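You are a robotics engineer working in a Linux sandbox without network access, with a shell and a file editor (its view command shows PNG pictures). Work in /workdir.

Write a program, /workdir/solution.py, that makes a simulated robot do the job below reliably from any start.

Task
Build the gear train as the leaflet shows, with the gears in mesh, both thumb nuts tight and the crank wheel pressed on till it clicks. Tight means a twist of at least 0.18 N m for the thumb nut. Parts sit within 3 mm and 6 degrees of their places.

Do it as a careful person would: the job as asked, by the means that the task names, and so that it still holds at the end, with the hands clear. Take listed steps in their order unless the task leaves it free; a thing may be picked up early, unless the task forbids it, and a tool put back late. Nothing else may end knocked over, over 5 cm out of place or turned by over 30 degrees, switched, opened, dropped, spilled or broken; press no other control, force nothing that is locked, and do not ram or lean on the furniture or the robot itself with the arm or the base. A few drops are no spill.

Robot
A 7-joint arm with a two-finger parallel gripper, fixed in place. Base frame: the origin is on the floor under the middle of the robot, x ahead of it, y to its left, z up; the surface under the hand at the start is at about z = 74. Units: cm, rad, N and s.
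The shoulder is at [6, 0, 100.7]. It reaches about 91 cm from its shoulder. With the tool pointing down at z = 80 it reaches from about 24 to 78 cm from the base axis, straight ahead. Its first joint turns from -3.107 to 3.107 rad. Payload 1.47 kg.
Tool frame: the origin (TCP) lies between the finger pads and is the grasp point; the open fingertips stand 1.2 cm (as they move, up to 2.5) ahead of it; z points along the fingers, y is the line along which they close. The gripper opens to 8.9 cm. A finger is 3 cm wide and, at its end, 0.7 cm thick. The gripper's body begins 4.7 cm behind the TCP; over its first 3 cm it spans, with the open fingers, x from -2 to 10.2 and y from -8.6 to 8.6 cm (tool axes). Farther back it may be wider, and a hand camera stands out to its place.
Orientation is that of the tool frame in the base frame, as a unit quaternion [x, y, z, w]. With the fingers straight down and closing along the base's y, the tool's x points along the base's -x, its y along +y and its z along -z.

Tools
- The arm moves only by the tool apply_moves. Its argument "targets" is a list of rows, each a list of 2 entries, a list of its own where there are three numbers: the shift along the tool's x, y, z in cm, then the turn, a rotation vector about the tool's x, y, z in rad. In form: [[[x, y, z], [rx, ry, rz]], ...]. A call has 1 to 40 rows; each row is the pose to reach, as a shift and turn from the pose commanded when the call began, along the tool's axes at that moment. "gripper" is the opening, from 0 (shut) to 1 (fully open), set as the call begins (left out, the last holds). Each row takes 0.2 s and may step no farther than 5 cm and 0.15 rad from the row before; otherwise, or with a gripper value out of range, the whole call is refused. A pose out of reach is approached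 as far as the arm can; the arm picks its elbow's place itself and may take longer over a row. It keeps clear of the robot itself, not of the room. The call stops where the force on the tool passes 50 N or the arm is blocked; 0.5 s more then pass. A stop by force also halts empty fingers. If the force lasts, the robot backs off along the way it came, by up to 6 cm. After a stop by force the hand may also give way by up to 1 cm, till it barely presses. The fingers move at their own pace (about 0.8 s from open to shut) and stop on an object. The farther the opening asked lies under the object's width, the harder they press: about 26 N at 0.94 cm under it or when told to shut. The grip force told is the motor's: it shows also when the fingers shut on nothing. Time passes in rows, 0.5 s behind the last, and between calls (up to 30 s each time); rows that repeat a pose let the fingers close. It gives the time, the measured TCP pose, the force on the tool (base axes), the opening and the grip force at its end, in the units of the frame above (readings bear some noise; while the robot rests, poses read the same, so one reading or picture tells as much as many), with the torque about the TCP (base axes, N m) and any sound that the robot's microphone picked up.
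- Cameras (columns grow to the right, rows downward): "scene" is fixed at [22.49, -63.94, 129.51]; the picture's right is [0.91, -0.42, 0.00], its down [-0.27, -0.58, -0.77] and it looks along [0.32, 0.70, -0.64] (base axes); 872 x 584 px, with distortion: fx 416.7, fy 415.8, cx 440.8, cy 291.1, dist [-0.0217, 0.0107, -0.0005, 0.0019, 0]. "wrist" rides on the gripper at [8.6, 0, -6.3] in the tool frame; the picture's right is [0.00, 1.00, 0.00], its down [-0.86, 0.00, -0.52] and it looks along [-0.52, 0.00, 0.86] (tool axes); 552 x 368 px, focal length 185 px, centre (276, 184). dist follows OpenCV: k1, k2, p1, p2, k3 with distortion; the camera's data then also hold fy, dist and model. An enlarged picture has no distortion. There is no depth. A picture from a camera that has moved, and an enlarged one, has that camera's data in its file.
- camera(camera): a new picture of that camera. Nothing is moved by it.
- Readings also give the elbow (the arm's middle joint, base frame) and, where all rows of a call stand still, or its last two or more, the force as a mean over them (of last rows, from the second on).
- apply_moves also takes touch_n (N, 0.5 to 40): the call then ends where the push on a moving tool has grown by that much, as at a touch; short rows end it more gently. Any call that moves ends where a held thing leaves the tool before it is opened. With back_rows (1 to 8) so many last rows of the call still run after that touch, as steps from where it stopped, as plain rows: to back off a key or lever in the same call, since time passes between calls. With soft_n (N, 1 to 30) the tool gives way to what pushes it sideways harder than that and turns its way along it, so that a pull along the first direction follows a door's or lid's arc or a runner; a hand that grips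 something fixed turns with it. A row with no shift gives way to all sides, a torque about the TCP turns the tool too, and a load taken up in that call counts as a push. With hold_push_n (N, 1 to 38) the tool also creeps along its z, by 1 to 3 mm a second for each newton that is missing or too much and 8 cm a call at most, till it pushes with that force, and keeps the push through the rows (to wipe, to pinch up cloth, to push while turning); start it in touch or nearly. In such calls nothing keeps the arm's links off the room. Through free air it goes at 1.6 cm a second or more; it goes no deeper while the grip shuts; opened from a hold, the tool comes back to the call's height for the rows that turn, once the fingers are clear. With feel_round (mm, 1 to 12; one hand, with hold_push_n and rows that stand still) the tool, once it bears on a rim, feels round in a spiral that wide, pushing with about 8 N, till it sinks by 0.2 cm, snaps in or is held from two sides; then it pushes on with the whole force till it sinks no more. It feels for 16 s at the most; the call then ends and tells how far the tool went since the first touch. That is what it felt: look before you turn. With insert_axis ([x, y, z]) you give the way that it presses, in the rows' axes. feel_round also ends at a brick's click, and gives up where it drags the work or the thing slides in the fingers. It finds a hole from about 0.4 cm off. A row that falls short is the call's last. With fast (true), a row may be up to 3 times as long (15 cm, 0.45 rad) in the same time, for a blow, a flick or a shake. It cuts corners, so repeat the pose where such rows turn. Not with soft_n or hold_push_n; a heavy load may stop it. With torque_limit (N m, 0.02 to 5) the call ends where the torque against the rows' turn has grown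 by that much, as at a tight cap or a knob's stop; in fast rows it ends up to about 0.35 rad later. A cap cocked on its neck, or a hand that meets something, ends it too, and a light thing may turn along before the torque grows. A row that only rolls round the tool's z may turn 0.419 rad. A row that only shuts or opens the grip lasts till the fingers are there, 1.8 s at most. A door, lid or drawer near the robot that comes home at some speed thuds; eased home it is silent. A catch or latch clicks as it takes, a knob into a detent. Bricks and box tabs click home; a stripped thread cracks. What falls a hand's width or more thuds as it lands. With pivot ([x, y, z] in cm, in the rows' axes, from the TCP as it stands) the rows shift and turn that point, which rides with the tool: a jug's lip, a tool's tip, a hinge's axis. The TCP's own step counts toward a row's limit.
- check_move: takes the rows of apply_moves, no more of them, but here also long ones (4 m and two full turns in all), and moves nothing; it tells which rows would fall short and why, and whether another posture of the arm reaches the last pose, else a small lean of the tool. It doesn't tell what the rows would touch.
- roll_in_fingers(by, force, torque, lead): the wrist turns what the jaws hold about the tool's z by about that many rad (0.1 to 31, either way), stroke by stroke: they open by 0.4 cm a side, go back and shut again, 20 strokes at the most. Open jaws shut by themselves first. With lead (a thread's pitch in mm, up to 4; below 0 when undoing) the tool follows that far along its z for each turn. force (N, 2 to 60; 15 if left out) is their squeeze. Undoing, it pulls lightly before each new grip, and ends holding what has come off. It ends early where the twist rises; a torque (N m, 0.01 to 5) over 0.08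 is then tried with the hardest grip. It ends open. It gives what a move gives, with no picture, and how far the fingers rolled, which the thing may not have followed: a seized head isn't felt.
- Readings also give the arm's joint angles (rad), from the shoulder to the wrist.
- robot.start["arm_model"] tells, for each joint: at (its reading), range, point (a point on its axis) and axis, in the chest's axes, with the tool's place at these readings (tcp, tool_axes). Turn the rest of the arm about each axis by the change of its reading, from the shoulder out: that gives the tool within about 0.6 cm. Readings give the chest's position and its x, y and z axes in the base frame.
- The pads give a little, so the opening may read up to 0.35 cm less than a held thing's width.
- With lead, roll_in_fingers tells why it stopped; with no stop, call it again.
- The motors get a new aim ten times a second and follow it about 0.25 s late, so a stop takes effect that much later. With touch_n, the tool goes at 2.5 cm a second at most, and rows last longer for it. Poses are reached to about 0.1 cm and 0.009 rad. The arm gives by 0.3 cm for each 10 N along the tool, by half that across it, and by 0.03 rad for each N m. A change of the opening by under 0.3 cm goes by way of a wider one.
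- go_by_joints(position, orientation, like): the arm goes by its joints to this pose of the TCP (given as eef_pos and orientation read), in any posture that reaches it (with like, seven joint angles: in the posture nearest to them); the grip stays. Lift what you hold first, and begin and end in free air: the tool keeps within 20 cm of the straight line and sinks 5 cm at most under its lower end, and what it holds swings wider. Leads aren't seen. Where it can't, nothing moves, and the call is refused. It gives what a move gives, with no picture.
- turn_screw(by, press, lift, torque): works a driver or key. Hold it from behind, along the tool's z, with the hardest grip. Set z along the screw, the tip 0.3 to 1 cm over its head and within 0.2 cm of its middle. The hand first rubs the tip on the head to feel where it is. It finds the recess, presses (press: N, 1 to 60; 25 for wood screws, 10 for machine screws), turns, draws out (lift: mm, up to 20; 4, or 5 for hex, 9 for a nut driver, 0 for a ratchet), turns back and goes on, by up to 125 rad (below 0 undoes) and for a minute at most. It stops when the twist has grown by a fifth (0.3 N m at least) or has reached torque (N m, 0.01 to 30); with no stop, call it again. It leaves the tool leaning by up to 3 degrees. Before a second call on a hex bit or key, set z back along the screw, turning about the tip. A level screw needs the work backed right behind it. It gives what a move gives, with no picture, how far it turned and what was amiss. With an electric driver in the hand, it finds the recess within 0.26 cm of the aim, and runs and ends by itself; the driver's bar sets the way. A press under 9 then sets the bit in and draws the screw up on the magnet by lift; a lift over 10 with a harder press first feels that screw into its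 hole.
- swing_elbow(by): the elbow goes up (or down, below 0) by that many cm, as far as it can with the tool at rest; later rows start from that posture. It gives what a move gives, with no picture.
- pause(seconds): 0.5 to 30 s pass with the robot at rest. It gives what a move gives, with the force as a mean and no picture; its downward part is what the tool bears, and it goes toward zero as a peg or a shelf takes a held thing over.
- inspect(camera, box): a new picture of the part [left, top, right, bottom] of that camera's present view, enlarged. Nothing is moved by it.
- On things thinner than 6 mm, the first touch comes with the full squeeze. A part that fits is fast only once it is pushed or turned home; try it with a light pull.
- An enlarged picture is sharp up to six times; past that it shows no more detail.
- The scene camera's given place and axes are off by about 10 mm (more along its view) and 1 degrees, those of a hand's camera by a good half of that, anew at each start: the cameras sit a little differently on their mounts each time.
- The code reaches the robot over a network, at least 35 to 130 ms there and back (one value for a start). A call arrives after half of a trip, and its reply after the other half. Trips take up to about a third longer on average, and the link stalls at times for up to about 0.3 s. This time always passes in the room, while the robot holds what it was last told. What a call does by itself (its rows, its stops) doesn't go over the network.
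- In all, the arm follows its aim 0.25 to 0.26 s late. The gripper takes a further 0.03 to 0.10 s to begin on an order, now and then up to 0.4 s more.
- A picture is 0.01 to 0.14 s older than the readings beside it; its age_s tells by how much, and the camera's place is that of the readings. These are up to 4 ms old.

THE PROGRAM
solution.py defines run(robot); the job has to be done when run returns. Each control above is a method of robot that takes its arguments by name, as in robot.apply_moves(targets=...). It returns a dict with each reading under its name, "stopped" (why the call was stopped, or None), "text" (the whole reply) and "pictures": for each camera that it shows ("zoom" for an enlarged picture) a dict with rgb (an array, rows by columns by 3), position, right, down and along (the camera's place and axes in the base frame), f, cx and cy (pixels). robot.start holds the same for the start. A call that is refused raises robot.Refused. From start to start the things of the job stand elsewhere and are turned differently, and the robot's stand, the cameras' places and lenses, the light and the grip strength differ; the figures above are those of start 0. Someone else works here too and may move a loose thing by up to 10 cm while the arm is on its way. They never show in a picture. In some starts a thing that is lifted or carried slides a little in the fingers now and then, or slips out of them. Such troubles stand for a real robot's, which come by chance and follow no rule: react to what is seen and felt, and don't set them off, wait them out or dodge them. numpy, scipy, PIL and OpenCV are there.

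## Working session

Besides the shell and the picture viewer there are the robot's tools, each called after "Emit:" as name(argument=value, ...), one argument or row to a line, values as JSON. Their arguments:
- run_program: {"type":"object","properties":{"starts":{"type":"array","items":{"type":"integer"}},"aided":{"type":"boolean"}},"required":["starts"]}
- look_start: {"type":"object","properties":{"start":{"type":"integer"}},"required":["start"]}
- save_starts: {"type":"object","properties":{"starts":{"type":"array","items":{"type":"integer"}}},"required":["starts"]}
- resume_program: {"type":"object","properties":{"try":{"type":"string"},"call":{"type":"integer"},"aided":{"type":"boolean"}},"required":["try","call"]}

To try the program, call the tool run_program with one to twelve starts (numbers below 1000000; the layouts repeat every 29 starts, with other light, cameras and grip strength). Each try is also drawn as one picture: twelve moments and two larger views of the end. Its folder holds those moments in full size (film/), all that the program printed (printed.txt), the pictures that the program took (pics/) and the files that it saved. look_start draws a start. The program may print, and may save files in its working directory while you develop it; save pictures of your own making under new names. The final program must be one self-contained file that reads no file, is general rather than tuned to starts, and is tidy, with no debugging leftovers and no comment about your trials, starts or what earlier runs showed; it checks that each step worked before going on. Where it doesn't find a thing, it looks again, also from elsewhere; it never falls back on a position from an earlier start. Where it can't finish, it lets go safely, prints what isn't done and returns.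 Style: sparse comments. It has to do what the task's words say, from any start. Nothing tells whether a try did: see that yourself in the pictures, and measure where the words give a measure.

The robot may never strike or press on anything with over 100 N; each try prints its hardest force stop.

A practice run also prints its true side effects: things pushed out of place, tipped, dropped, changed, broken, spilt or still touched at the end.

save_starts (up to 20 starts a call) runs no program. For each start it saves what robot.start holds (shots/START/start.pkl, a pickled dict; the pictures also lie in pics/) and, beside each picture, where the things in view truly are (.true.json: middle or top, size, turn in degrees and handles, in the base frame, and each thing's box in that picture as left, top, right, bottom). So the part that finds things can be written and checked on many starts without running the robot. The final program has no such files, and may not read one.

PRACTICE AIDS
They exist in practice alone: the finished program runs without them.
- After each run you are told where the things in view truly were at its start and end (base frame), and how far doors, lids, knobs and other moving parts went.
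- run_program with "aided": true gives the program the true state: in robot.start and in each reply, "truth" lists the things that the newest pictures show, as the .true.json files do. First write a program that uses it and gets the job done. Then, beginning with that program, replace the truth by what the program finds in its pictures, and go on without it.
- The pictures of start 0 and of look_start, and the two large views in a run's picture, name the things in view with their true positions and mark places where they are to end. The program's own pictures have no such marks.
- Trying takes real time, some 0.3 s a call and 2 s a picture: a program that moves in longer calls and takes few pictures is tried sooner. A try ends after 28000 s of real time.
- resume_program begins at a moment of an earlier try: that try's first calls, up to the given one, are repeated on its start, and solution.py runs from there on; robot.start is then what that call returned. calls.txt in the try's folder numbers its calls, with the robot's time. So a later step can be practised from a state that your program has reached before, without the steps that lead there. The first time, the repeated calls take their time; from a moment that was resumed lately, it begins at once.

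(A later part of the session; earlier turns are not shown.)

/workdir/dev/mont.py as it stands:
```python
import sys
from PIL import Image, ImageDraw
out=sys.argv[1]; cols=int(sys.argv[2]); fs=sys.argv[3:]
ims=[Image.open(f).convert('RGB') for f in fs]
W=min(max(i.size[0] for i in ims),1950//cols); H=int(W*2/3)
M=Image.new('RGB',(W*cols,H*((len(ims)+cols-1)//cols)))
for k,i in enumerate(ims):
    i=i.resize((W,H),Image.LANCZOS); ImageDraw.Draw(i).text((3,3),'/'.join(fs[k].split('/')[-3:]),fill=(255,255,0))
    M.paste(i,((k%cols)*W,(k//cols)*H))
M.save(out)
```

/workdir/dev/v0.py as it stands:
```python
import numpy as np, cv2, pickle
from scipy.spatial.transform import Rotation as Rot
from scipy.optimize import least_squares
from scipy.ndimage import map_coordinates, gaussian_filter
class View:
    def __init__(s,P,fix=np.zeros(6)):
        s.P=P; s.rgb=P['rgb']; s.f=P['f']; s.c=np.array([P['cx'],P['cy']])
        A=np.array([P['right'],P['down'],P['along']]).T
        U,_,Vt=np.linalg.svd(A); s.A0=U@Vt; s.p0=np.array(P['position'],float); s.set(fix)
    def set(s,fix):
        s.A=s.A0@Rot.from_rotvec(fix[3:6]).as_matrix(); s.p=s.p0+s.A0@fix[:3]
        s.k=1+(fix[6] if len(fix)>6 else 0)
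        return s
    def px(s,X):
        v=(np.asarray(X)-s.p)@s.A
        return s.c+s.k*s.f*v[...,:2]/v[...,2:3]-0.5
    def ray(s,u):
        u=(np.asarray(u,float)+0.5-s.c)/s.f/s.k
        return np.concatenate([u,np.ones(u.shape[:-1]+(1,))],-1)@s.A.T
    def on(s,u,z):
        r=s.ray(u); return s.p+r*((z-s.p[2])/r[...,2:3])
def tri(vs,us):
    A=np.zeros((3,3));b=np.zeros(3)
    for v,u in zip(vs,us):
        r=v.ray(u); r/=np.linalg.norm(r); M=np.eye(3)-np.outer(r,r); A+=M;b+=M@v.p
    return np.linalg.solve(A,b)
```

View /workdir/pics/m.png

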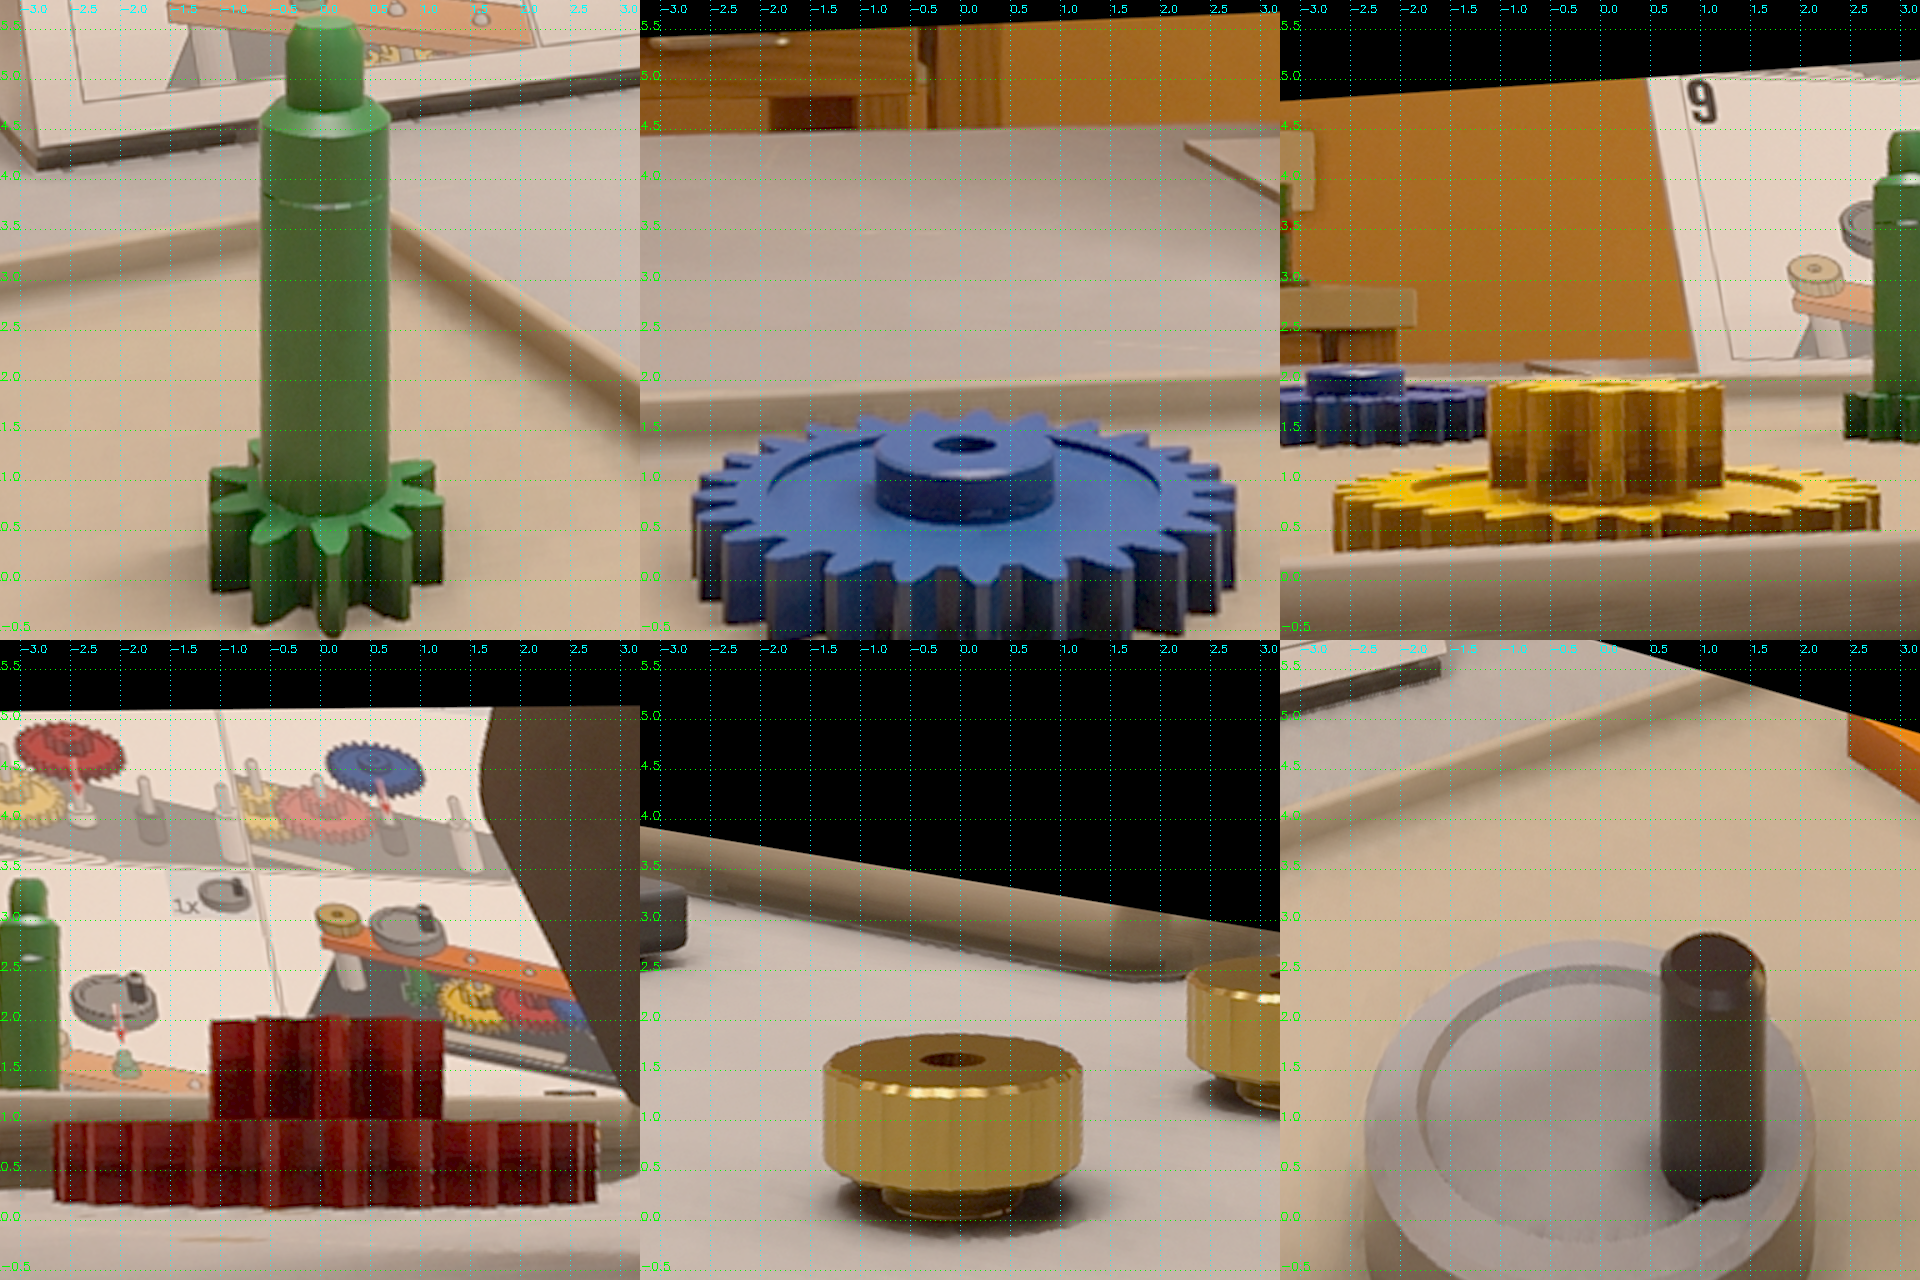

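View /workdir/pics/m2.png

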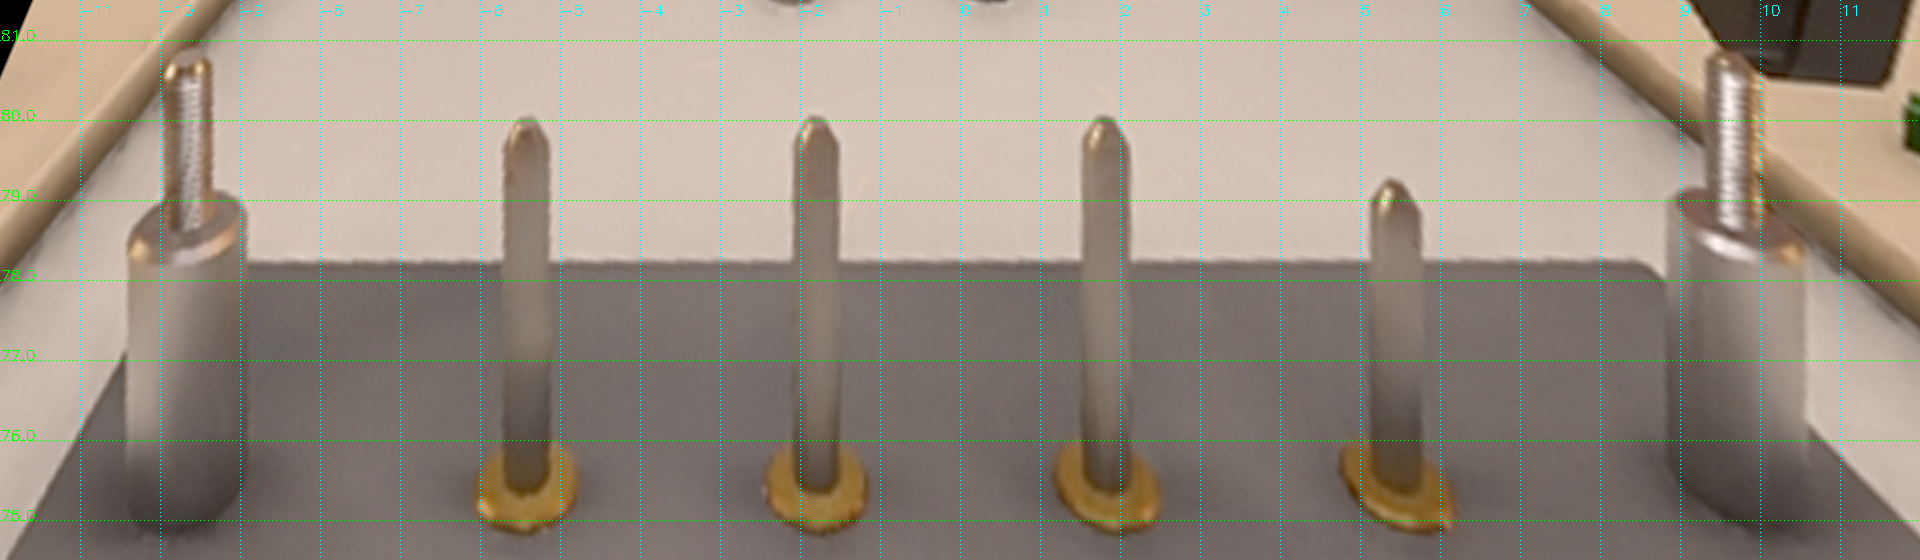

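```bash
cd /workdir/dev; cat > t6.py <<'E'
from v0 import *
np.set_printoptions(suppress=True,linewidth=200)
A=[];b=[]
for run in('004','005'):
  S=pickle.load(open(f'../runs/{run}_start0/shots.pkl','rb'))
  last=None
  for P in S:
    v=View(P); d=v.p0-P['tcp']-P['R']@[8.6,0,-6.3]
    if last is None or np.any(last!=P['tcp']):
        print(P['tag'],P['tcp'],'world',np.round(d,3),'tool',np.round(P['R'].T@d,3),'tilt',np.round(np.degrees(np.arcsin(P['R'][2,0])),0), np.round(Rot.from_matrix(P['R'].T@v.A0).as_rotvec(),4))
        A.append(np.c_[np.eye(3),P['R']]);b.append(d)
    last=P['tcp']
A=np.vstack(A);b=np.concatenate(b);x=np.linalg.lstsq(A,b,rcond=None)[0];print(x,(A@x-b).std())
E
python3 t6.py
```

```text
base [57.89 -0.27 85.83] world [0.032 0.    0.14 ] tool [ 0.     0.032 -0.14 ] tilt 0.0 [-0.4248 -0.4259  1.5295]
base [56.75 -0.77 85.93] world [ 0.008 -0.004  0.168] tool [-0.009  0.003 -0.168] tilt -0.0 [-0.4244 -0.4239  1.5309]
base [55.76 -1.64 86.83] world [ 0.016 -0.01   0.082] tool [-0.017 -0.008 -0.082] tilt -0.0 [-0.4273 -0.4233  1.5296]
base [57.97 -2.1  91.63] world [0.029 0.014 0.124] tool [ 0.051  0.029 -0.114] tilt 17.0 [-0.4267 -0.4247  1.5276]
base [59.25 -0.84 86.  ] world [-0.008  0.032  0.124] tool [ 0.017 -0.028 -0.124] tilt 0.0 [-0.4238 -0.426   1.528 ]
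base [58.46 -1.89 88.82] world [ 0.076 -0.03   0.185] tool [ 0.111  0.029 -0.166] tilt 11.0 [-0.4241 -0.426   1.5283]
base [59.19 -3.17 86.09] world [ 0.022 -0.099  0.137] tool [ 0.086  0.055 -0.137] tilt 0.0 [-0.4262 -0.4284  1.5289]
base [57.96 -3.75 85.95] world [ 0.046 -0.032  0.144] tool [ 0.032 -0.046 -0.144] tilt -0.0 [-0.4241 -0.4275  1.5307]
base [56.78 -3.17 85.89] world [ 0.05  -0.045  0.152] tool [-0.004 -0.067 -0.152] tilt -0.0 [-0.4265 -0.4257  1.527 ]
base [55.77 -2.43 86.72] world [ 0.039 -0.016  0.117] tool [-0.036 -0.021 -0.117] tilt -0.0 [-0.4256 -0.4234  1.528 ]
base [51.02 -3.37 86.84] world [-0.008 -0.012  0.132] tool [-0.029 -0.011 -0.129] tilt -17.0 [-0.4274 -0.4237  1.5295]
base [57.98 -2.31 93.59] world [-0.001 -0.033  0.135] tool [ 0.071  0.001 -0.119] tilt 17.0 [-0.4267 -0.4273  1.5297]
fingers1.00 [44.96  4.87 80.06] world [-0.003  0.009  0.138] tool [ 0.009 -0.003 -0.138] tilt 0.0 [-0.4253 -0.4249  1.5292]
fingers0.70 [44.89  5.09 79.74] world [ 0.028 -0.02   0.12 ] tool [-0.02   0.028 -0.12 ] tilt -0.0 [-0.4256 -0.4242  1.5297]
fingers0.50 [45.02  5.04 79.97] world [0.02 0.05 0.13] tool [ 0.05  0.02 -0.13] tilt -0.0 [-0.4247 -0.4256  1.53  ]
fingers0.30 [44.73  5.17 79.86] world [0.02 0.   0.14] tool [ 0.    0.02 -0.14] tilt -0.0 [-0.426  -0.4253  1.5305]
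fingers0.16 [45.1   4.92 79.85] world [0.018 0.    0.11 ] tool [ 0.     0.018 -0.11 ] tilt -0.0 [-0.4265 -0.4246  1.5292]
fingers0.00 [44.9   4.91 79.9 ] world [0.036 0.02  0.13 ] tool [ 0.02   0.036 -0.13 ] tilt 0.0 [-0.4248 -0.4262  1.5298]
short [69.79 -2.44 85.08] world [0.028 0.021 0.131] tool [ 0.037  0.033 -0.126] tilt 21.0 [-0.4253 -0.4249  1.5285]
short [61.41  3.43 84.22] world [-0.02   0.056  0.1  ] tool [-0.009  0.034 -0.111] tilt -31.0 [-0.4229 -0.4244  1.5275]
long [70.34  2.16 85.38] world [ 0.025 -0.009  0.17 ] tool [ 0.031  0.005 -0.169] tilt 19.0 [-0.4264 -0.4255  1.5285]
long [62.29  7.35 84.06] world [0.01  0.001 0.159] tool [-0.092  0.005 -0.13 ] tilt -32.0 [-0.4246 -0.4244  1.5291]
pinion [67.52 19.92 84.12] world [-0.007  0.008  0.168] tool [ 0.061 -0.    -0.157] tilt 18.0 [-0.4274 -0.4245  1.5305]
pinion [61.17 22.03 83.3 ] world [ 0.028 -0.051  0.131] tool [-0.106 -0.045 -0.085] tilt -33.0 [-0.426  -0.4253  1.5286]
blue [68.22 26.47 85.71] world [-0.016 -0.     0.13 ] tool [ 0.036 -0.01  -0.125] tilt 9.0 [-0.4279 -0.425   1.5289]
blue [59.07 28.3  82.9 ] world [ 0.037 -0.031  0.157] tool [-0.137 -0.029 -0.086] tilt -42.0 [-0.4257 -0.4274  1.5301]
yellow [53.76 31.   81.37] world [ 0.013 -0.045  0.114] tool [ 0.001 -0.052 -0.112] tilt 10.0 [-0.4263 -0.4246  1.5296]
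yellow [44.86 31.66 78.78] world [ 0.004 -0.025  0.113] tool [-0.079 -0.033 -0.078] tilt -42.0 [-0.4255 -0.4252  1.5317]
red [43.25 27.27 78.71] world [ 0.082 -0.158  0.063] tool [-0.092 -0.15  -0.069] tilt 9.0 [-0.4228 -0.4226  1.5322]
red [34.24 28.25 76.2 ] world [ 0.008 -0.021  0.124] tool [-0.091 -0.027 -0.083] tilt -42.0 [-0.4273 -0.4251  1.5285]
nut [32.22 -3.   79.06] world [-0.    -0.007  0.138] tool [ 0.021  0.015 -0.136] tilt 11.0 [-0.4235 -0.4286  1.5289]
nut [29.34  0.63 77.76] world [ 0.059 -0.012  0.131] tool [-0.076  0.054 -0.11 ] tilt -13.0 [-0.4267 -0.4241  1.531 ]
crank [ 47.96 -16.26  75.91] world [-0.029 -0.073  0.17 ] tool [ 0.054 -0.054 -0.171] tilt 31.0 [-0.4302 -0.4217  1.5245]
crank [ 62.5  -23.19  83.58] world [0.008 0.035 0.172] tool [-0.039  0.043 -0.166] tilt -21.0 [-0.425  -0.4245  1.5295]
bridge [ 58.35 -34.3   86.04] world [ 0.022 -0.036  0.148] tool [ 0.083 -0.028 -0.127] tilt 22.0 [-0.4285 -0.4264  1.5282]
[ 0.02971828 -0.018904    0.13275347  0.02066722 -0.00574359 -0.00317651] 0.028748226993129105
```

```bash
cd /workdir; cat > dev/arm2.py <<'E'
import numpy as np, time, pickle
from scipy.spatial.transform import Rotation as Rot
np.set_printoptions(suppress=True,precision=3)
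def down(psi, tilt=0.0):
    c,s=np.cos(psi),np.sin(psi)
    R=np.array([[c,s,0],[s,-c,0],[0,0,-1.0]])
    return R@Rot.from_rotvec([0,tilt,0]).as_matrix()
def wrap(a): return (a+np.pi)%(2*np.pi)-np.pi
def tip(gap): return 1.22-4.204+np.sqrt(5.5**2-(gap/2-.894)**2)
STD=('stopped','text','t','eef_pos','orientation','force','torque','finger_gap','finger_force','joint angles','elbow','chest position','chest axes','pictures','truth','mean force')
class Arm:
    def __init__(s,robot):
        s.robot=robot; s.take(robot.start); s.cp=s.p.copy(); s.cR=s.R.copy(); s.shots=[]; s.n=0
    def take(s,r):
        s.r=r
        if 'eef_pos' in r:
            s.p=np.array(r['eef_pos'],float); s.R=Rot.from_quat(r['orientation']).as_matrix(); s.q=np.array(r['joint angles']); s.gap=r['finger_gap']
        return r
    def extra(s,r): return [l for l in r['text'].split('\n') if l.split(':')[0] not in STD and 'joints allow' not in l]
    def call(s,name,**kw):
        r=s.take(getattr(s.robot,name)(**kw)); s.n+=1
        print(s.n,name,kw,'p',s.p,'F',r['force'],'T',r['torque'],'gap',r['finger_gap'],'t',r['t'],s.extra(r))
        s.cp,s.cR=s.p.copy(),s.R.copy(); return r
    def go(s,p=None,R=None,step=3.0,hold=0,**kw):
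        R=s.cR if R is None else R
        p=s.cp if p is None else np.array(p,float)
        az0=np.arctan2(s.cp[1],s.cp[0]-6); az1=np.arctan2(p[1],p[0]-6)
        ps0=np.arctan2(s.cR[1,1],s.cR[0,1]); ps1=np.arctan2(R[1,1],R[0,1])
        q7=s.q[6]
        d=wrap(ps1-ps0)
        want=wrap(az1-(ps1+np.pi/2))
        if abs(d)>.5 or abs(az1-az0)>.1: d=min((d+k*2*np.pi for k in(-1,0,1)),key=lambda x:abs(q7+(az1-az0)-x-want))
        rest=Rot.from_matrix((Rot.from_rotvec([0,0,d]).as_matrix()@s.cR).T@R).as_rotvec()
        n=int(max(1,np.ceil(np.linalg.norm(p-s.cp)/step),np.ceil((abs(d)+np.linalg.norm(rest))/0.145)))
        if n+hold>40 or abs(d)>3:
            k=0.5
            s.go(s.cp+(p-s.cp)*k,Rot.from_rotvec([0,0,d*k]).as_matrix()@s.cR@Rot.from_rotvec(rest*k).as_matrix(),step,**kw)
            return s.go(p,R,step,hold,**kw)
        rows=[]
        for i in range(1,n+1):
            k=i/n
            Rk=Rot.from_rotvec([0,0,d*k]).as_matrix()@s.cR@Rot.from_rotvec(rest*k).as_matrix()
            rows.append([(s.cR.T@(p-s.cp)*k).tolist(),Rot.from_matrix(s.cR.T@Rk).as_rotvec().tolist()])
        rows+=[rows[-1]]*hold
        r=s.take(s.robot.apply_moves(targets=rows,**kw)); s.n+=1
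        er=Rot.from_matrix(s.R@R.T).as_rotvec()
        print(s.n,'go',np.round(p,2),kw,'err',np.round(s.p-p,2),'rot',np.round(er,3),'F',r['force'],'T',r['torque'],'gap',r['finger_gap'],r['finger_force'],'t',r['t'],s.extra(r))
        s.cp,s.cR=p.copy(),R.copy()
        if r['stopped'] or 'hold_push_n' in kw: s.cp[2]=s.p[2]
        if np.linalg.norm(s.p-s.cp)>.5 or 'soft_n' in kw or 'feel_round' in kw: s.cp=s.p.copy()
        if np.linalg.norm(er)>.02: s.cR=s.R.copy()
        return r
    def settle(s,p,R=None,tol=.05,ztol=.15,n=8):
        p=np.array(p,float)
        s.go(p,R,hold=1)
        for i in range(n):
            e=p-s.p
            if np.hypot(*e[:2])<tol and abs(e[2])<ztol: return
            s.go(s.cp+e+.25*(s.p-s.cp),hold=1)
    def snap(s,box=None,cam='wrist',tag=''):
        r=s.robot.camera(camera=cam) if box is None else s.robot.inspect(camera=cam,box=[int(round(b)) for b in box]); s.n+=1
        P=dict(list(r['pictures'].values())[0]); P['tcp']=s.p.copy(); P['R']=s.R.copy(); P['tag']=tag; P['cam']=cam; P['gap']=s.gap; P['truth']=r.get('truth')
        s.shots.append(P); return P
    def save(s): pickle.dump(s.shots,open('shots.pkl','wb'))
    def look(s,X,zoom,tag=''):
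        c=s.p+s.R@np.array([8.6,0,-6.3]); v=s.R.T@(np.array(X)-c)
        al=v@[-0.5172,0,0.8559]; u=276+185.3*v[1]/al; w=184+185.3*(v@[-0.8559,0,-0.5172])/al
        hw,hh=276/zoom,184/zoom
        u=np.clip(u,hw,552-hw); w=np.clip(w,hh,368-hh)
        return s.snap([u-hw,w-hh,u+hw,w+hh],tag=tag)
E
cat > dev/aid1.py <<'E'
PARTS={'short spacer':(1.4,.15,5),'long spacer':(1.4,.5,5),'drive pinion':(1.3,2.2,3),'yellow double gear':(5.4,.15,3),'red double gear':(5.4,.15,3),'blue output gear':(5.4,.15,3),'bridge plate':(2.4,.15,1.5),'thumb nut':(2.6,.4,4),'crank wheel':(4.4,.2,3)}
class Job:
    def __init__(s,robot):
        s.a=Arm(robot); s.robot=robot; s.T=s.a.snap(cam='scene',tag='scene')['truth']
        s.base=np.array([58.,-2.])
        for t in s.T:
            if t['name']=='gear train base': s.base=np.array(t['centre'][:2])
    def truth(s,name):
        T=s.a.snap(tag='truth')['truth']
        r=[t for t in T if t['name']==name]; print('TRUTH',r); return r
    def pick(s,name):
        a=s.a; w,h,zoom=PARTS[name]
        t=[t for t in s.T if t['name']==name and t['foot_top_z'][0]<74.6][0]; s.T.remove(t)
        x,y,_=t['centre']; z=t['foot_top_z'][0]
        psi=np.pi/2 if name!='bridge plate' else np.radians(t['yaw'])
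        a.go([a.cp[0],a.cp[1],max(a.cp[2],86)])
        a.go([x,y,86],down(psi),gripper=(w+1.4)/8.9)
        a.settle([x,y,t['foot_top_z'][1]+3.5])
        a.look([x,y,z+1],zoom,'over '+name)
        zz=z+h+tip(w)
        a.go([x,y,zz+.1],step=1,touch_n=6)
        a.settle([x,y,zz],ztol=.06,tol=.08)
        a.go(gripper=0)
        off=a.p-[x,y,z]
        a.go([x,y,80.9+off[2]+.5])
        a.look(a.p-off+[0,0,.8],zoom,'held '+name)
        return off[2]
    def place(s,name,u,top,seat,psi=-np.pi/2,spin=False):
        a=s.a; w,h,zoom=PARTS[name]
        dz=s.pick(name)
        x,y=s.base+[0,u]
        a.go([x,y,a.cp[2]],down(psi))
        a.settle([x,y,top+dz+.3],tol=.04)
        a.look(a.p-[0,0,dz-.8],zoom,'above '+name)
        r=a.go([a.cp[0],a.cp[1],seat+dz-.4],step=.4,touch_n=8)
        print('BOTTOM',name,a.p[2]-dz)
        a.look(a.p-[0,0,dz-.8],zoom,'down '+name)
        k=0
        while spin and a.p[2]-dz>seat+.3 and k<6:
            k+=1
            a.go(a.cp+[0,0,.2]); psi+=.06
            a.go(R=down(psi))
            a.go([a.cp[0],a.cp[1],seat+dz-.4],step=.4,touch_n=8)
            print('BOTTOM',name,a.p[2]-dz)
        return dz
    def release(s,name):
        a=s.a; w,h,zoom=PARTS[name]
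        a.go(gripper=(w+.8)/8.9)
        a.go([a.cp[0],a.cp[1],86],step=1.5)
        s.truth(name)
        a.look([a.p[0],a.p[1],77],3,'done '+name)
def run(robot):
    j=Job(robot); a=j.a
    try:
        for n,u,top,seat in (('short spacer',-1.8,79.9,75.4),('long spacer',-5.4,79.9,75.4),('drive pinion',5.4,79.1,75.4),('yellow double gear',1.8,79.9,75.4),('red double gear',-1.8,79.9,76.35),('blue output gear',-5.4,79.9,77.3),('bridge plate',0,80.8,78.6)):
            j.place(n,u,top,seat,spin='gear' in n); j.release(n)
    finally: a.save()
E
cat dev/arm2.py dev/aid1.py > solution.py
```

```text
(no output)
```

Emit:
run_program(
  starts=[0],
  aided=true,
)

```text
start 0: the program ran to its end; ended at 288 s after 242 calls; force stops 1, the hardest at 50 N; side effects: none; picture: runs/006_start0/film.png
truly, at the start (base frame, cm): short spacer middle [72.8, -3.2, 74.5], turned 105.0 degrees; long spacer middle [72.9, 1.4, 74.9], turned 43.0 degrees; drive pinion middle [65.5, 18.0, 77.1], turned -94.0 degrees; yellow double gear middle [53.1, 27.2, 75.3], turned -88.0 degrees; red double gear middle [43.7, 21.0, 74.9], turned -55.0 degrees; blue output gear middle [68.9, 27.2, 75.0], turned -85.0 degrees; bridge plate middle [62.0, -31.1, 74.8], turned 3.0 degrees; thumb nut middle [42.6, -14.5, 74.7], turned -46.0 degrees; thumb nut middle [41.9, -8.7, 74.7], turned -64.0 degrees; crank wheel middle [67.5, -21.8, 75.9], turned -155.0 degrees; gear tray middle [61.0, 23.0, 74.6], turned -90.0 degrees; gear train base middle [58.0, -2.0, 77.3], turned -90.0 degrees
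truly, at the end (base frame, cm): short spacer middle [60.8, -4.8, 75.9], turned -90.0 degrees; long spacer middle [59.9, -8.3, 76.3], turned -147.0 degrees; drive pinion middle [62.6, 2.1, 78.1], turned 19.0 degrees; yellow double gear middle [52.4, 27.3, 75.3], turned -89.0 degrees; red double gear middle [54.8, -3.1, 75.6], turned 129.0 degrees; blue output gear middle [53.4, -8.0, 75.2], turned 158.0 degrees; bridge plate middle [57.0, -0.3, 76.1], turned -87.0 degrees; thumb nut middle [42.6, -14.5, 74.7], turned -46.0 degrees; thumb nut middle [41.9, -8.7, 74.7], turned -64.0 degrees; crank wheel middle [67.5, -21.8, 75.9], turned -155.0 degrees; gear train base middle [61.2, -3.1, 77.3], turned -104.0 degrees; fittings tray middle [61.7, -26.1, 74.6], turned -87.0 degrees; gear tray middle [61.0, 23.1, 74.6], turned -90.0 degrees; gear train leaflet middle [88.7, -4.2, 87.3], turned -91.0 degrees
t 270.2 ['stops so far: 1, the hardest at 50 N']
226 go [ 62.   -31.1   77.16] {'touch_n': 6} err [-0.34  0.   -0.09] rot [ 0.004  0.016 -0.   ] F [0.3, 0.2, 0.4] T [-0.02, 0.0, 0.0] gap 3.8 0.0 t 271.7 ['stops so far: 1, the hardest at 50 N']
227 go [ 62.   -31.1   77.06] {} err [-0.25 -0.04 -0.08] rot [ 0.004  0.016 -0.   ] F [0.3, -0.8, -0.4] T [-0.01, 0.0, -0.04] gap 3.8 0.0 t 272.7 ['stops so far: 1, the hardest at 50 N']
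228 go [ 62.19 -31.07  77.12] {} err [-0.2  -0.06 -0.12] rot [ 0.004  0.016 -0.   ] F [0.2, -0.6, 0.6] T [-0.02, 0.0, -0.02] gap 3.8 0.0 t 273.8 ['stops so far: 1, the hardest at 50 N']
229 go [ 62.19 -31.07  77.12] {'gripper': 0} err [-0.21 -0.06 -0.12] rot [ 0.004  0.016 -0.   ] F [0.5, -0.4, 0.2] T [-0.01, -0.03, -0.03] gap 2.41 25.8 t 274.8 ['stops so far: 1, the hardest at 50 N']
230 go [ 62.  -31.1  84. ] {} err [-0.12 -0.36 -0.08] rot [ 0.004  0.016 -0.   ] F [-0.2, -0.3, 0.1] T [0.01, 0.03, 0.01] gap 2.41 25.7 t 276.1 ['stops so far: 1, the hardest at 50 N']
232 go [58. -2. 84.] {} err [-0.45  0.05  0.06] rot [0.006 0.02  0.006] F [-0.4, 0.0, -1.1] T [-0.02, -0.02, 0.0] gap 2.41 26.3 t 279.4 ['stops so far: 1, the hardest at 50 N']
233 go [58.  -2.  83.7] {} err [-0.4   0.01 -0.05] rot [ 0.    -0.     0.001] F [-0.1, -0.1, -1.0] T [-0.01, -0.02, 0.01] gap 2.41 26.1 t 280.5 ['stops so far: 1, the hardest at 50 N']
234 go [58.3  -2.01 83.74] {} err [-0.44 -0.11 -0.08] rot [ 0.    -0.     0.001] F [-0.5, -0.2, 0.3] T [0.01, -0.02, 0.0] gap 2.41 26.3 t 281.5 ['stops so far: 1, the hardest at 50 N']
235 go [58.33 -1.92 83.76] {} err [-0.34 -0.08 -0.1 ] rot [ 0.    -0.     0.001] F [-0.3, 0.8, -0.9] T [-0.01, 0.04, -0.01] gap 2.41 25.4 t 282.6 ['stops so far: 1, the hardest at 50 N']
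237 go [58.33 -1.92 80.8 ] {'touch_n': 8} err [-0.14 -0.07  0.08] rot [-0.017 -0.006 -0.003] F [-0.9, 0.8, 4.5] T [-0.36, -0.03, -0.04] gap 2.41 25.5 t 284.9 ['stops so far: 1, the hardest at 50 N']
BOTTOM bridge plate 78.28
239 go [58.33 -1.92 80.8 ] {'gripper': 0.3595505617977528} err [-0.22 -0.07 -0.19] rot [-0.004 -0.001  0.   ] F [0.5, 0.8, 0.6] T [0.01, 0.01, -0.02] gap 3.25 0.0 t 286.1 ['stops so far: 1, the hardest at 50 N']
240 go [58.33 -1.92 86.  ] {} err [-0.42 -0.08  0.02] rot [-0.003 -0.006 -0.003] F [-0.6, 0.5, -0.3] T [0.01, 0.02, 0.0] gap 3.25 0.1 t 287.6 ['stops so far: 1, the hardest at 50 N']
TRUTH [{'name': 'bridge plate', 'centre': [57.0, -0.3, 76.1], 'size': [21.2, 2.4, 0.8], 'yaw': -87.0, 'tilt': 9, 'foot_top_z': [74.0, 78.2]}]
```

```bash
cd /workdir; grep -e BOTTOM -e TRUTH -e touch_n -e "'gripper': 0}" -e sound runs/006_start0/printed.txt | cut -c1-330; python3 dev/mont.py pics/m.png 5 $(ls runs/006_start0/pics/*zoom.png)
```

```text
7 go [72.8  -3.2  76.76] {'touch_n': 6} err [-0.02 -0.11  0.07] rot [-0.004  0.001  0.   ] F [0.1, -0.3, 0.3] T [-0.01, 0.0, -0.02] gap 2.78 0.0 t 8.4 []
9 go [72.8  -3.2  76.66] {'gripper': 0} err [0.03 0.   0.05] rot [-0.004  0.001  0.   ] F [0.0, -0.8, 0.3] T [0.02, 0.03, 0.0] gap 1.39 25.9 t 10.7 []
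17 go [58.02 -3.88 77.71] {'touch_n': 8} err [-0.02  0.04  0.41] rot [ 0.    -0.003 -0.   ] F [-0.6, 2.1, 1.5] T [0.02, -0.02, 0.04] gap 1.39 25.7 t 24.1 ["stopped in row 14: the force on the tool changed by as much as was asked; the commanded pose now lies on the row's line, as far along as the tool got"]
BOTTOM short spacer 75.41000000000001
TRUTH [{'name': 'short spacer', 'centre': [58.0, -3.8, 75.9], 'size': [1.4, 1.4, 1.0], 'yaw': -76.0, 'tilt': 0, 'foot_top_z': [75.4, 76.3]}]
31 go [72.9   1.4  77.11] {'touch_n': 6} err [-0.13  0.02 -0.  ] rot [ 0.     0.003 -0.003] F [1.1, 0.2, 0.1] T [-0.02, -0.01, 0.02] gap 2.8 0.2 t 40.4 []
33 go [72.9   1.4  77.01] {'gripper': 0} err [-0.05  0.04 -0.03] rot [ 0.     0.003 -0.003] F [-0.2, -0.7, 0.1] T [0.02, -0.01, 0.01] gap 1.4 26.1 t 42.6 []
43 go [57.92 -7.4  77.98] {'touch_n': 8} err [ 0.07 -0.04  0.39] rot [-0.     0.003  0.003] F [0.2, -0.4, 0.5] T [0.01, 0.0, 0.02] gap 1.4 25.6 t 57.8 ["stopped in row 13: the force on the tool changed by as much as was asked; the commanded pose now lies on the row's line, as far along as the tool got"]
BOTTOM long spacer 75.39
TRUTH [{'name': 'long spacer', 'centre': [58.0, -7.4, 76.3], 'size': [1.4, 1.4, 1.9], 'yaw': -136.0, 'tilt': 0, 'foot_top_z': [75.4, 77.3]}]
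55 go [65.5  18.   79.21] {'touch_n': 6} err [-0.08 -0.19  0.14] rot [-0.    -0.003  0.   ] F [0.6, -0.2, -0.1] T [0.0, 0.02, 0.03] gap 2.69 0.1 t 72.5 []
58 go [65.55 18.08 79.01] {'gripper': 0} err [-0.03 -0.07  0.11] rot [-0.    -0.003  0.   ] F [-0.5, -0.1, -0.3] T [0.02, -0.02, -0.02] gap 1.28 25.7 t 75.9 []
66 go [57.93  3.3  79.72] {'touch_n': 8} err [0.03 0.06 0.39] rot [ 0.004 -0.004  0.003] F [-0.4, 0.7, 0.3] T [0.01, -0.03, 0.04] gap 1.28 25.5 t 88.7 ["stopped in row 12: the force on the tool changed by as much as was asked; the commanded pose now lies on the row's line, as far along as the tool got"]
BOTTOM drive pinion 75.39
TRUTH [{'name': 'drive pinion', 'centre': [58.0, 3.4, 78.1], 'size': [2.4, 2.3, 5.4], 'yaw': 83.0, 'tilt': 0, 'foot_top_z': [75.4, 80.8]}]
81 go [53.1  27.2  76.86] {'touch_n': 6} err [ 0.1  -0.05  0.22] rot [ 0.003 -0.    -0.001] F [1.2, -0.8, 1.9] T [-0.02, 0.07, 0.06] gap 6.84 0.2 t 105.7 []
88 go [53.1  27.2  76.76] {'gripper': 0} err [-0.09  0.19  0.54] rot [0.003 0.011 0.   ] F [-5.7, -3.6, 18.7] T [-0.12, 0.65, 0.07] gap 5.22 25.6 t 113.7 []
103 go [57.98 -0.1  77.9 ] {'touch_n': 8} err [ 0.02 -0.19  0.33] rot [-0.001  0.007  0.003] F [-2.2, 0.9, 1.6] T [-0.03, -0.03, -0.01] gap 0.0 15.0 t 134.2 ["stopped in row 13: the force on the tool changed by as much as was asked; the commanded pose now lies on the row's line, as far along as the tool got"]
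BOTTOM yellow double gear 75.33000000000001
TRUTH [{'name': 'yellow double gear', 'centre': [52.4, 27.3, 75.3], 'size': [5.4, 5.4, 1.8], 'yaw': -89.0, 'tilt': 0, 'foot_top_z': [74.4, 76.2]}]
122 go [43.7  21.   76.46] {'touch_n': 6} err [ 0.   -0.17 -0.05] rot [-0.006  0.006  0.   ] F [-0.4, -0.3, -0.7] T [-0.03, -0.01, 0.01] gap 6.8 0.1 t 156.3 []
125 go [43.72 21.13 76.38] {'gripper': 0} err [-0.07 -0.12 -0.04] rot [-0.004  0.004  0.   ] F [0.0, -1.5, 0.0] T [-0.02, 0.0, 0.0] gap 5.36 25.8 t 160.2 []
139 go [57.95 -3.78 78.29] {'touch_n': 8} err [ 0.08 -0.06  3.74] rot [ 0.001  0.001 -0.003] F [-0.5, 0.0, 2.4] T [-0.03, -0.08, 0.0] gap 5.36 26.0 t 177.3 ["stopped in row 4: the force on the tool changed by as much as was asked; the commanded pose now lies on the row's line, as far along as the tool got"]
BOTTOM red double gear 79.69
143 go [57.95 -3.78 78.29] {'touch_n': 8} err [0.3  0.   3.49] rot [ 0.002 -0.007  0.002] F [3.1, 0.1, 1.2] T [-0.01, -0.08, 0.03] gap 5.36 25.7 t 180.5 ["stopped in row 4: the force on the tool changed by as much as was asked; the commanded pose now lies on the row's line, as far along as the tool got"]
BOTTOM red double gear 79.44
146 go [57.95 -3.78 78.29] {'touch_n': 8} err [ 0.29 -0.12  3.45] rot [-0.004  0.001  0.003] F [2.8, 0.6, 1.5] T [0.01, -0.09, 0.04] gap 5.36 26.2 t 183.5 ["stopped in row 3: the force on the tool changed by as much as was asked; the commanded pose now lies on the row's line, as far along as the tool got"]
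BOTTOM red double gear 79.39999999999999
149 go [57.95 -3.78 78.29] {'touch_n': 8} err [ 0.02 -0.13  3.71] rot [-0.003 -0.     0.001] F [-0.9, 0.3, 2.6] T [-0.02, -0.05, 0.02] gap 5.36 25.7 t 186.4 ["stopped in row 3: the force on the tool changed by as much as was asked; the commanded pose now lies on the row's line, as far along as the tool got"]
BOTTOM red double gear 79.66
152 go [57.95 -3.78 78.29] {'touch_n': 8} err [0.02 0.03 1.23] rot [0.006 0.001 0.007] F [1.3, 2.9, -0.3] T [0.07, -0.03, 0.09] gap 5.36 25.2 t 190.5 ["stopped in row 9: the force on the tool changed by as much as was asked; the commanded pose now lies on the row's line, as far along as the tool got"]
BOTTOM red double gear 77.17999999999999
155 go [57.95 -3.78 78.29] {'touch_n': 8} err [ 0.04 -0.16  0.32] rot [-0.     0.01  -0.003] F [-3.1, 2.1, 2.6] T [0.06, -0.03, 0.05] gap 5.36 25.7 t 193.8 ["stopped in row 4: the force on the tool changed by as much as was asked; the commanded pose now lies on the row's line, as far along as the tool got"]
BOTTOM red double gear 76.27
TRUTH [{'name': 'red double gear', 'centre': [57.4, -3.8, 76.1], 'size': [5.4, 5.4, 1.8], 'yaw': 143.0, 'tilt': 0, 'foot_top_z': [75.2, 77.0]}]
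165 go [68.9  27.2  76.86] {'touch_n': 6} err [ 0.1  -0.06  0.19] rot [ 0.001 -0.001  0.   ] F [-1.1, -0.4, 2.5] T [0.0, -0.09, 0.01] gap 6.8 0.5 t 206.9 []
175 go [68.81 27.23 76.49] {'gripper': 0} err [0.09 0.15 1.23] rot [-0.001  0.016  0.003] F [-0.2, 0.2, 2.6] T [-0.06, 0.03, -0.01] gap 1.81 25.6 t 218.0 ['stops so far: 1, the hardest at 50 N', 'stopped in row 1: the force on the tool passed its limit at 50 N (the readings are from after the stop); the commanded pose is now the
190 go [58.24 -7.25 80.22] {'touch_n': 8} err [-0.44 -0.03  2.81] rot [0.001 0.016 0.006] F [-1.0, 0.8, 0.8] T [0.01, 0.02, 0.01] gap 1.81 25.3 t 236.2 ['stops so far: 1, the hardest at 50 N', "stopped in row 4: the force on the tool changed by as much as was asked; the commanded pose now lies on the row's line, as far along as 
BOTTOM blue output gear 79.71000000000001
194 go [58.24 -7.25 80.22] {'touch_n': 8} err [-0.21 -0.07  2.91] rot [0.001 0.013 0.004] F [-0.7, 1.3, 1.0] T [0.01, -0.03, 0.02] gap 1.81 26.1 t 239.2 ['stops so far: 1, the hardest at 50 N', "stopped in row 3: the force on the tool changed by as much as was asked; the commanded pose now lies on the row's line, as far along as
BOTTOM blue output gear 79.81
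197 go [58.24 -7.25 80.22] {'touch_n': 8} err [-0.12 -0.1   2.89] rot [0.001 0.01  0.002] F [-0.3, 0.0, 0.3] T [-0.02, -0.01, 0.0] gap 1.81 26.7 t 242.3 ['stops so far: 1, the hardest at 50 N', "stopped in row 4: the force on the tool changed by as much as was asked; the commanded pose now lies on the row's line, as far along as
BOTTOM blue output gear 79.79
200 go [58.24 -7.25 80.22] {'touch_n': 8} err [-0.15 -0.1   2.91] rot [-0.001  0.008  0.004] F [0.1, -0.3, 0.9] T [0.0, 0.0, 0.03] gap 1.81 26.1 t 245.2 ['stops so far: 1, the hardest at 50 N', "stopped in row 3: the force on the tool changed by as much as was asked; the commanded pose now lies on the row's line, as far along as
BOTTOM blue output gear 79.81
203 go [58.24 -7.25 80.22] {'touch_n': 8} err [-0.28 -0.14  2.9 ] rot [0.001 0.014 0.004] F [0.5, -0.9, 0.9] T [-0.01, -0.02, -0.01] gap 1.81 25.9 t 248.3 ['stops so far: 1, the hardest at 50 N', "stopped in row 4: the force on the tool changed by as much as was asked; the commanded pose now lies on the row's line, as far along 
BOTTOM blue output gear 79.80000000000001
206 go [58.24 -7.25 80.22] {'touch_n': 8} err [-0.28 -0.14  2.93] rot [0.001 0.014 0.004] F [-0.1, 0.5, 1.4] T [0.0, -0.04, -0.03] gap 1.81 25.7 t 251.3 ['stops so far: 1, the hardest at 50 N', "stopped in row 3: the force on the tool changed by as much as was asked; the commanded pose now lies on the row's line, as far along as
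BOTTOM blue output gear 79.83000000000001
209 go [58.24 -7.25 80.22] {'touch_n': 8} err [-0.32 -0.2   2.9 ] rot [0.    0.007 0.003] F [-0.3, -0.5, 0.6] T [-0.01, -0.03, -0.02] gap 1.81 26.2 t 254.3 ['stops so far: 1, the hardest at 50 N', "stopped in row 3: the force on the tool changed by as much as was asked; the commanded pose now lies on the row's line, as far along
BOTTOM blue output gear 79.80000000000001
TRUTH [{'name': 'blue output gear', 'centre': [57.7, -7.3, 77.8], 'size': [5.4, 5.4, 1.2], 'yaw': 107.0, 'tilt': 44, 'foot_top_z': [74.8, 80.8]}]
226 go [ 62.   -31.1   77.16] {'touch_n': 6} err [-0.34  0.   -0.09] rot [ 0.004  0.016 -0.   ] F [0.3, 0.2, 0.4] T [-0.02, 0.0, 0.0] gap 3.8 0.0 t 271.7 ['stops so far: 1, the hardest at 50 N']
229 go [ 62.19 -31.07  77.12] {'gripper': 0} err [-0.21 -0.06 -0.12] rot [ 0.004  0.016 -0.   ] F [0.5, -0.4, 0.2] T [-0.01, -0.03, -0.03] gap 2.41 25.8 t 274.8 ['stops so far: 1, the hardest at 50 N']
237 go [58.33 -1.92 80.8 ] {'touch_n': 8} err [-0.14 -0.07  0.08] rot [-0.017 -0.006 -0.003] F [-0.9, 0.8, 4.5] T [-0.36, -0.03, -0.04] gap 2.41 25.5 t 284.9 ['stops so far: 1, the hardest at 50 N']
BOTTOM bridge plate 78.28
TRUTH [{'name': 'bridge plate', 'centre': [57.0, -0.3, 76.1], 'size': [21.2, 2.4, 0.8], 'yaw': -87.0, 'tilt': 9, 'foot_top_z': [74.0, 78.2]}]
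```

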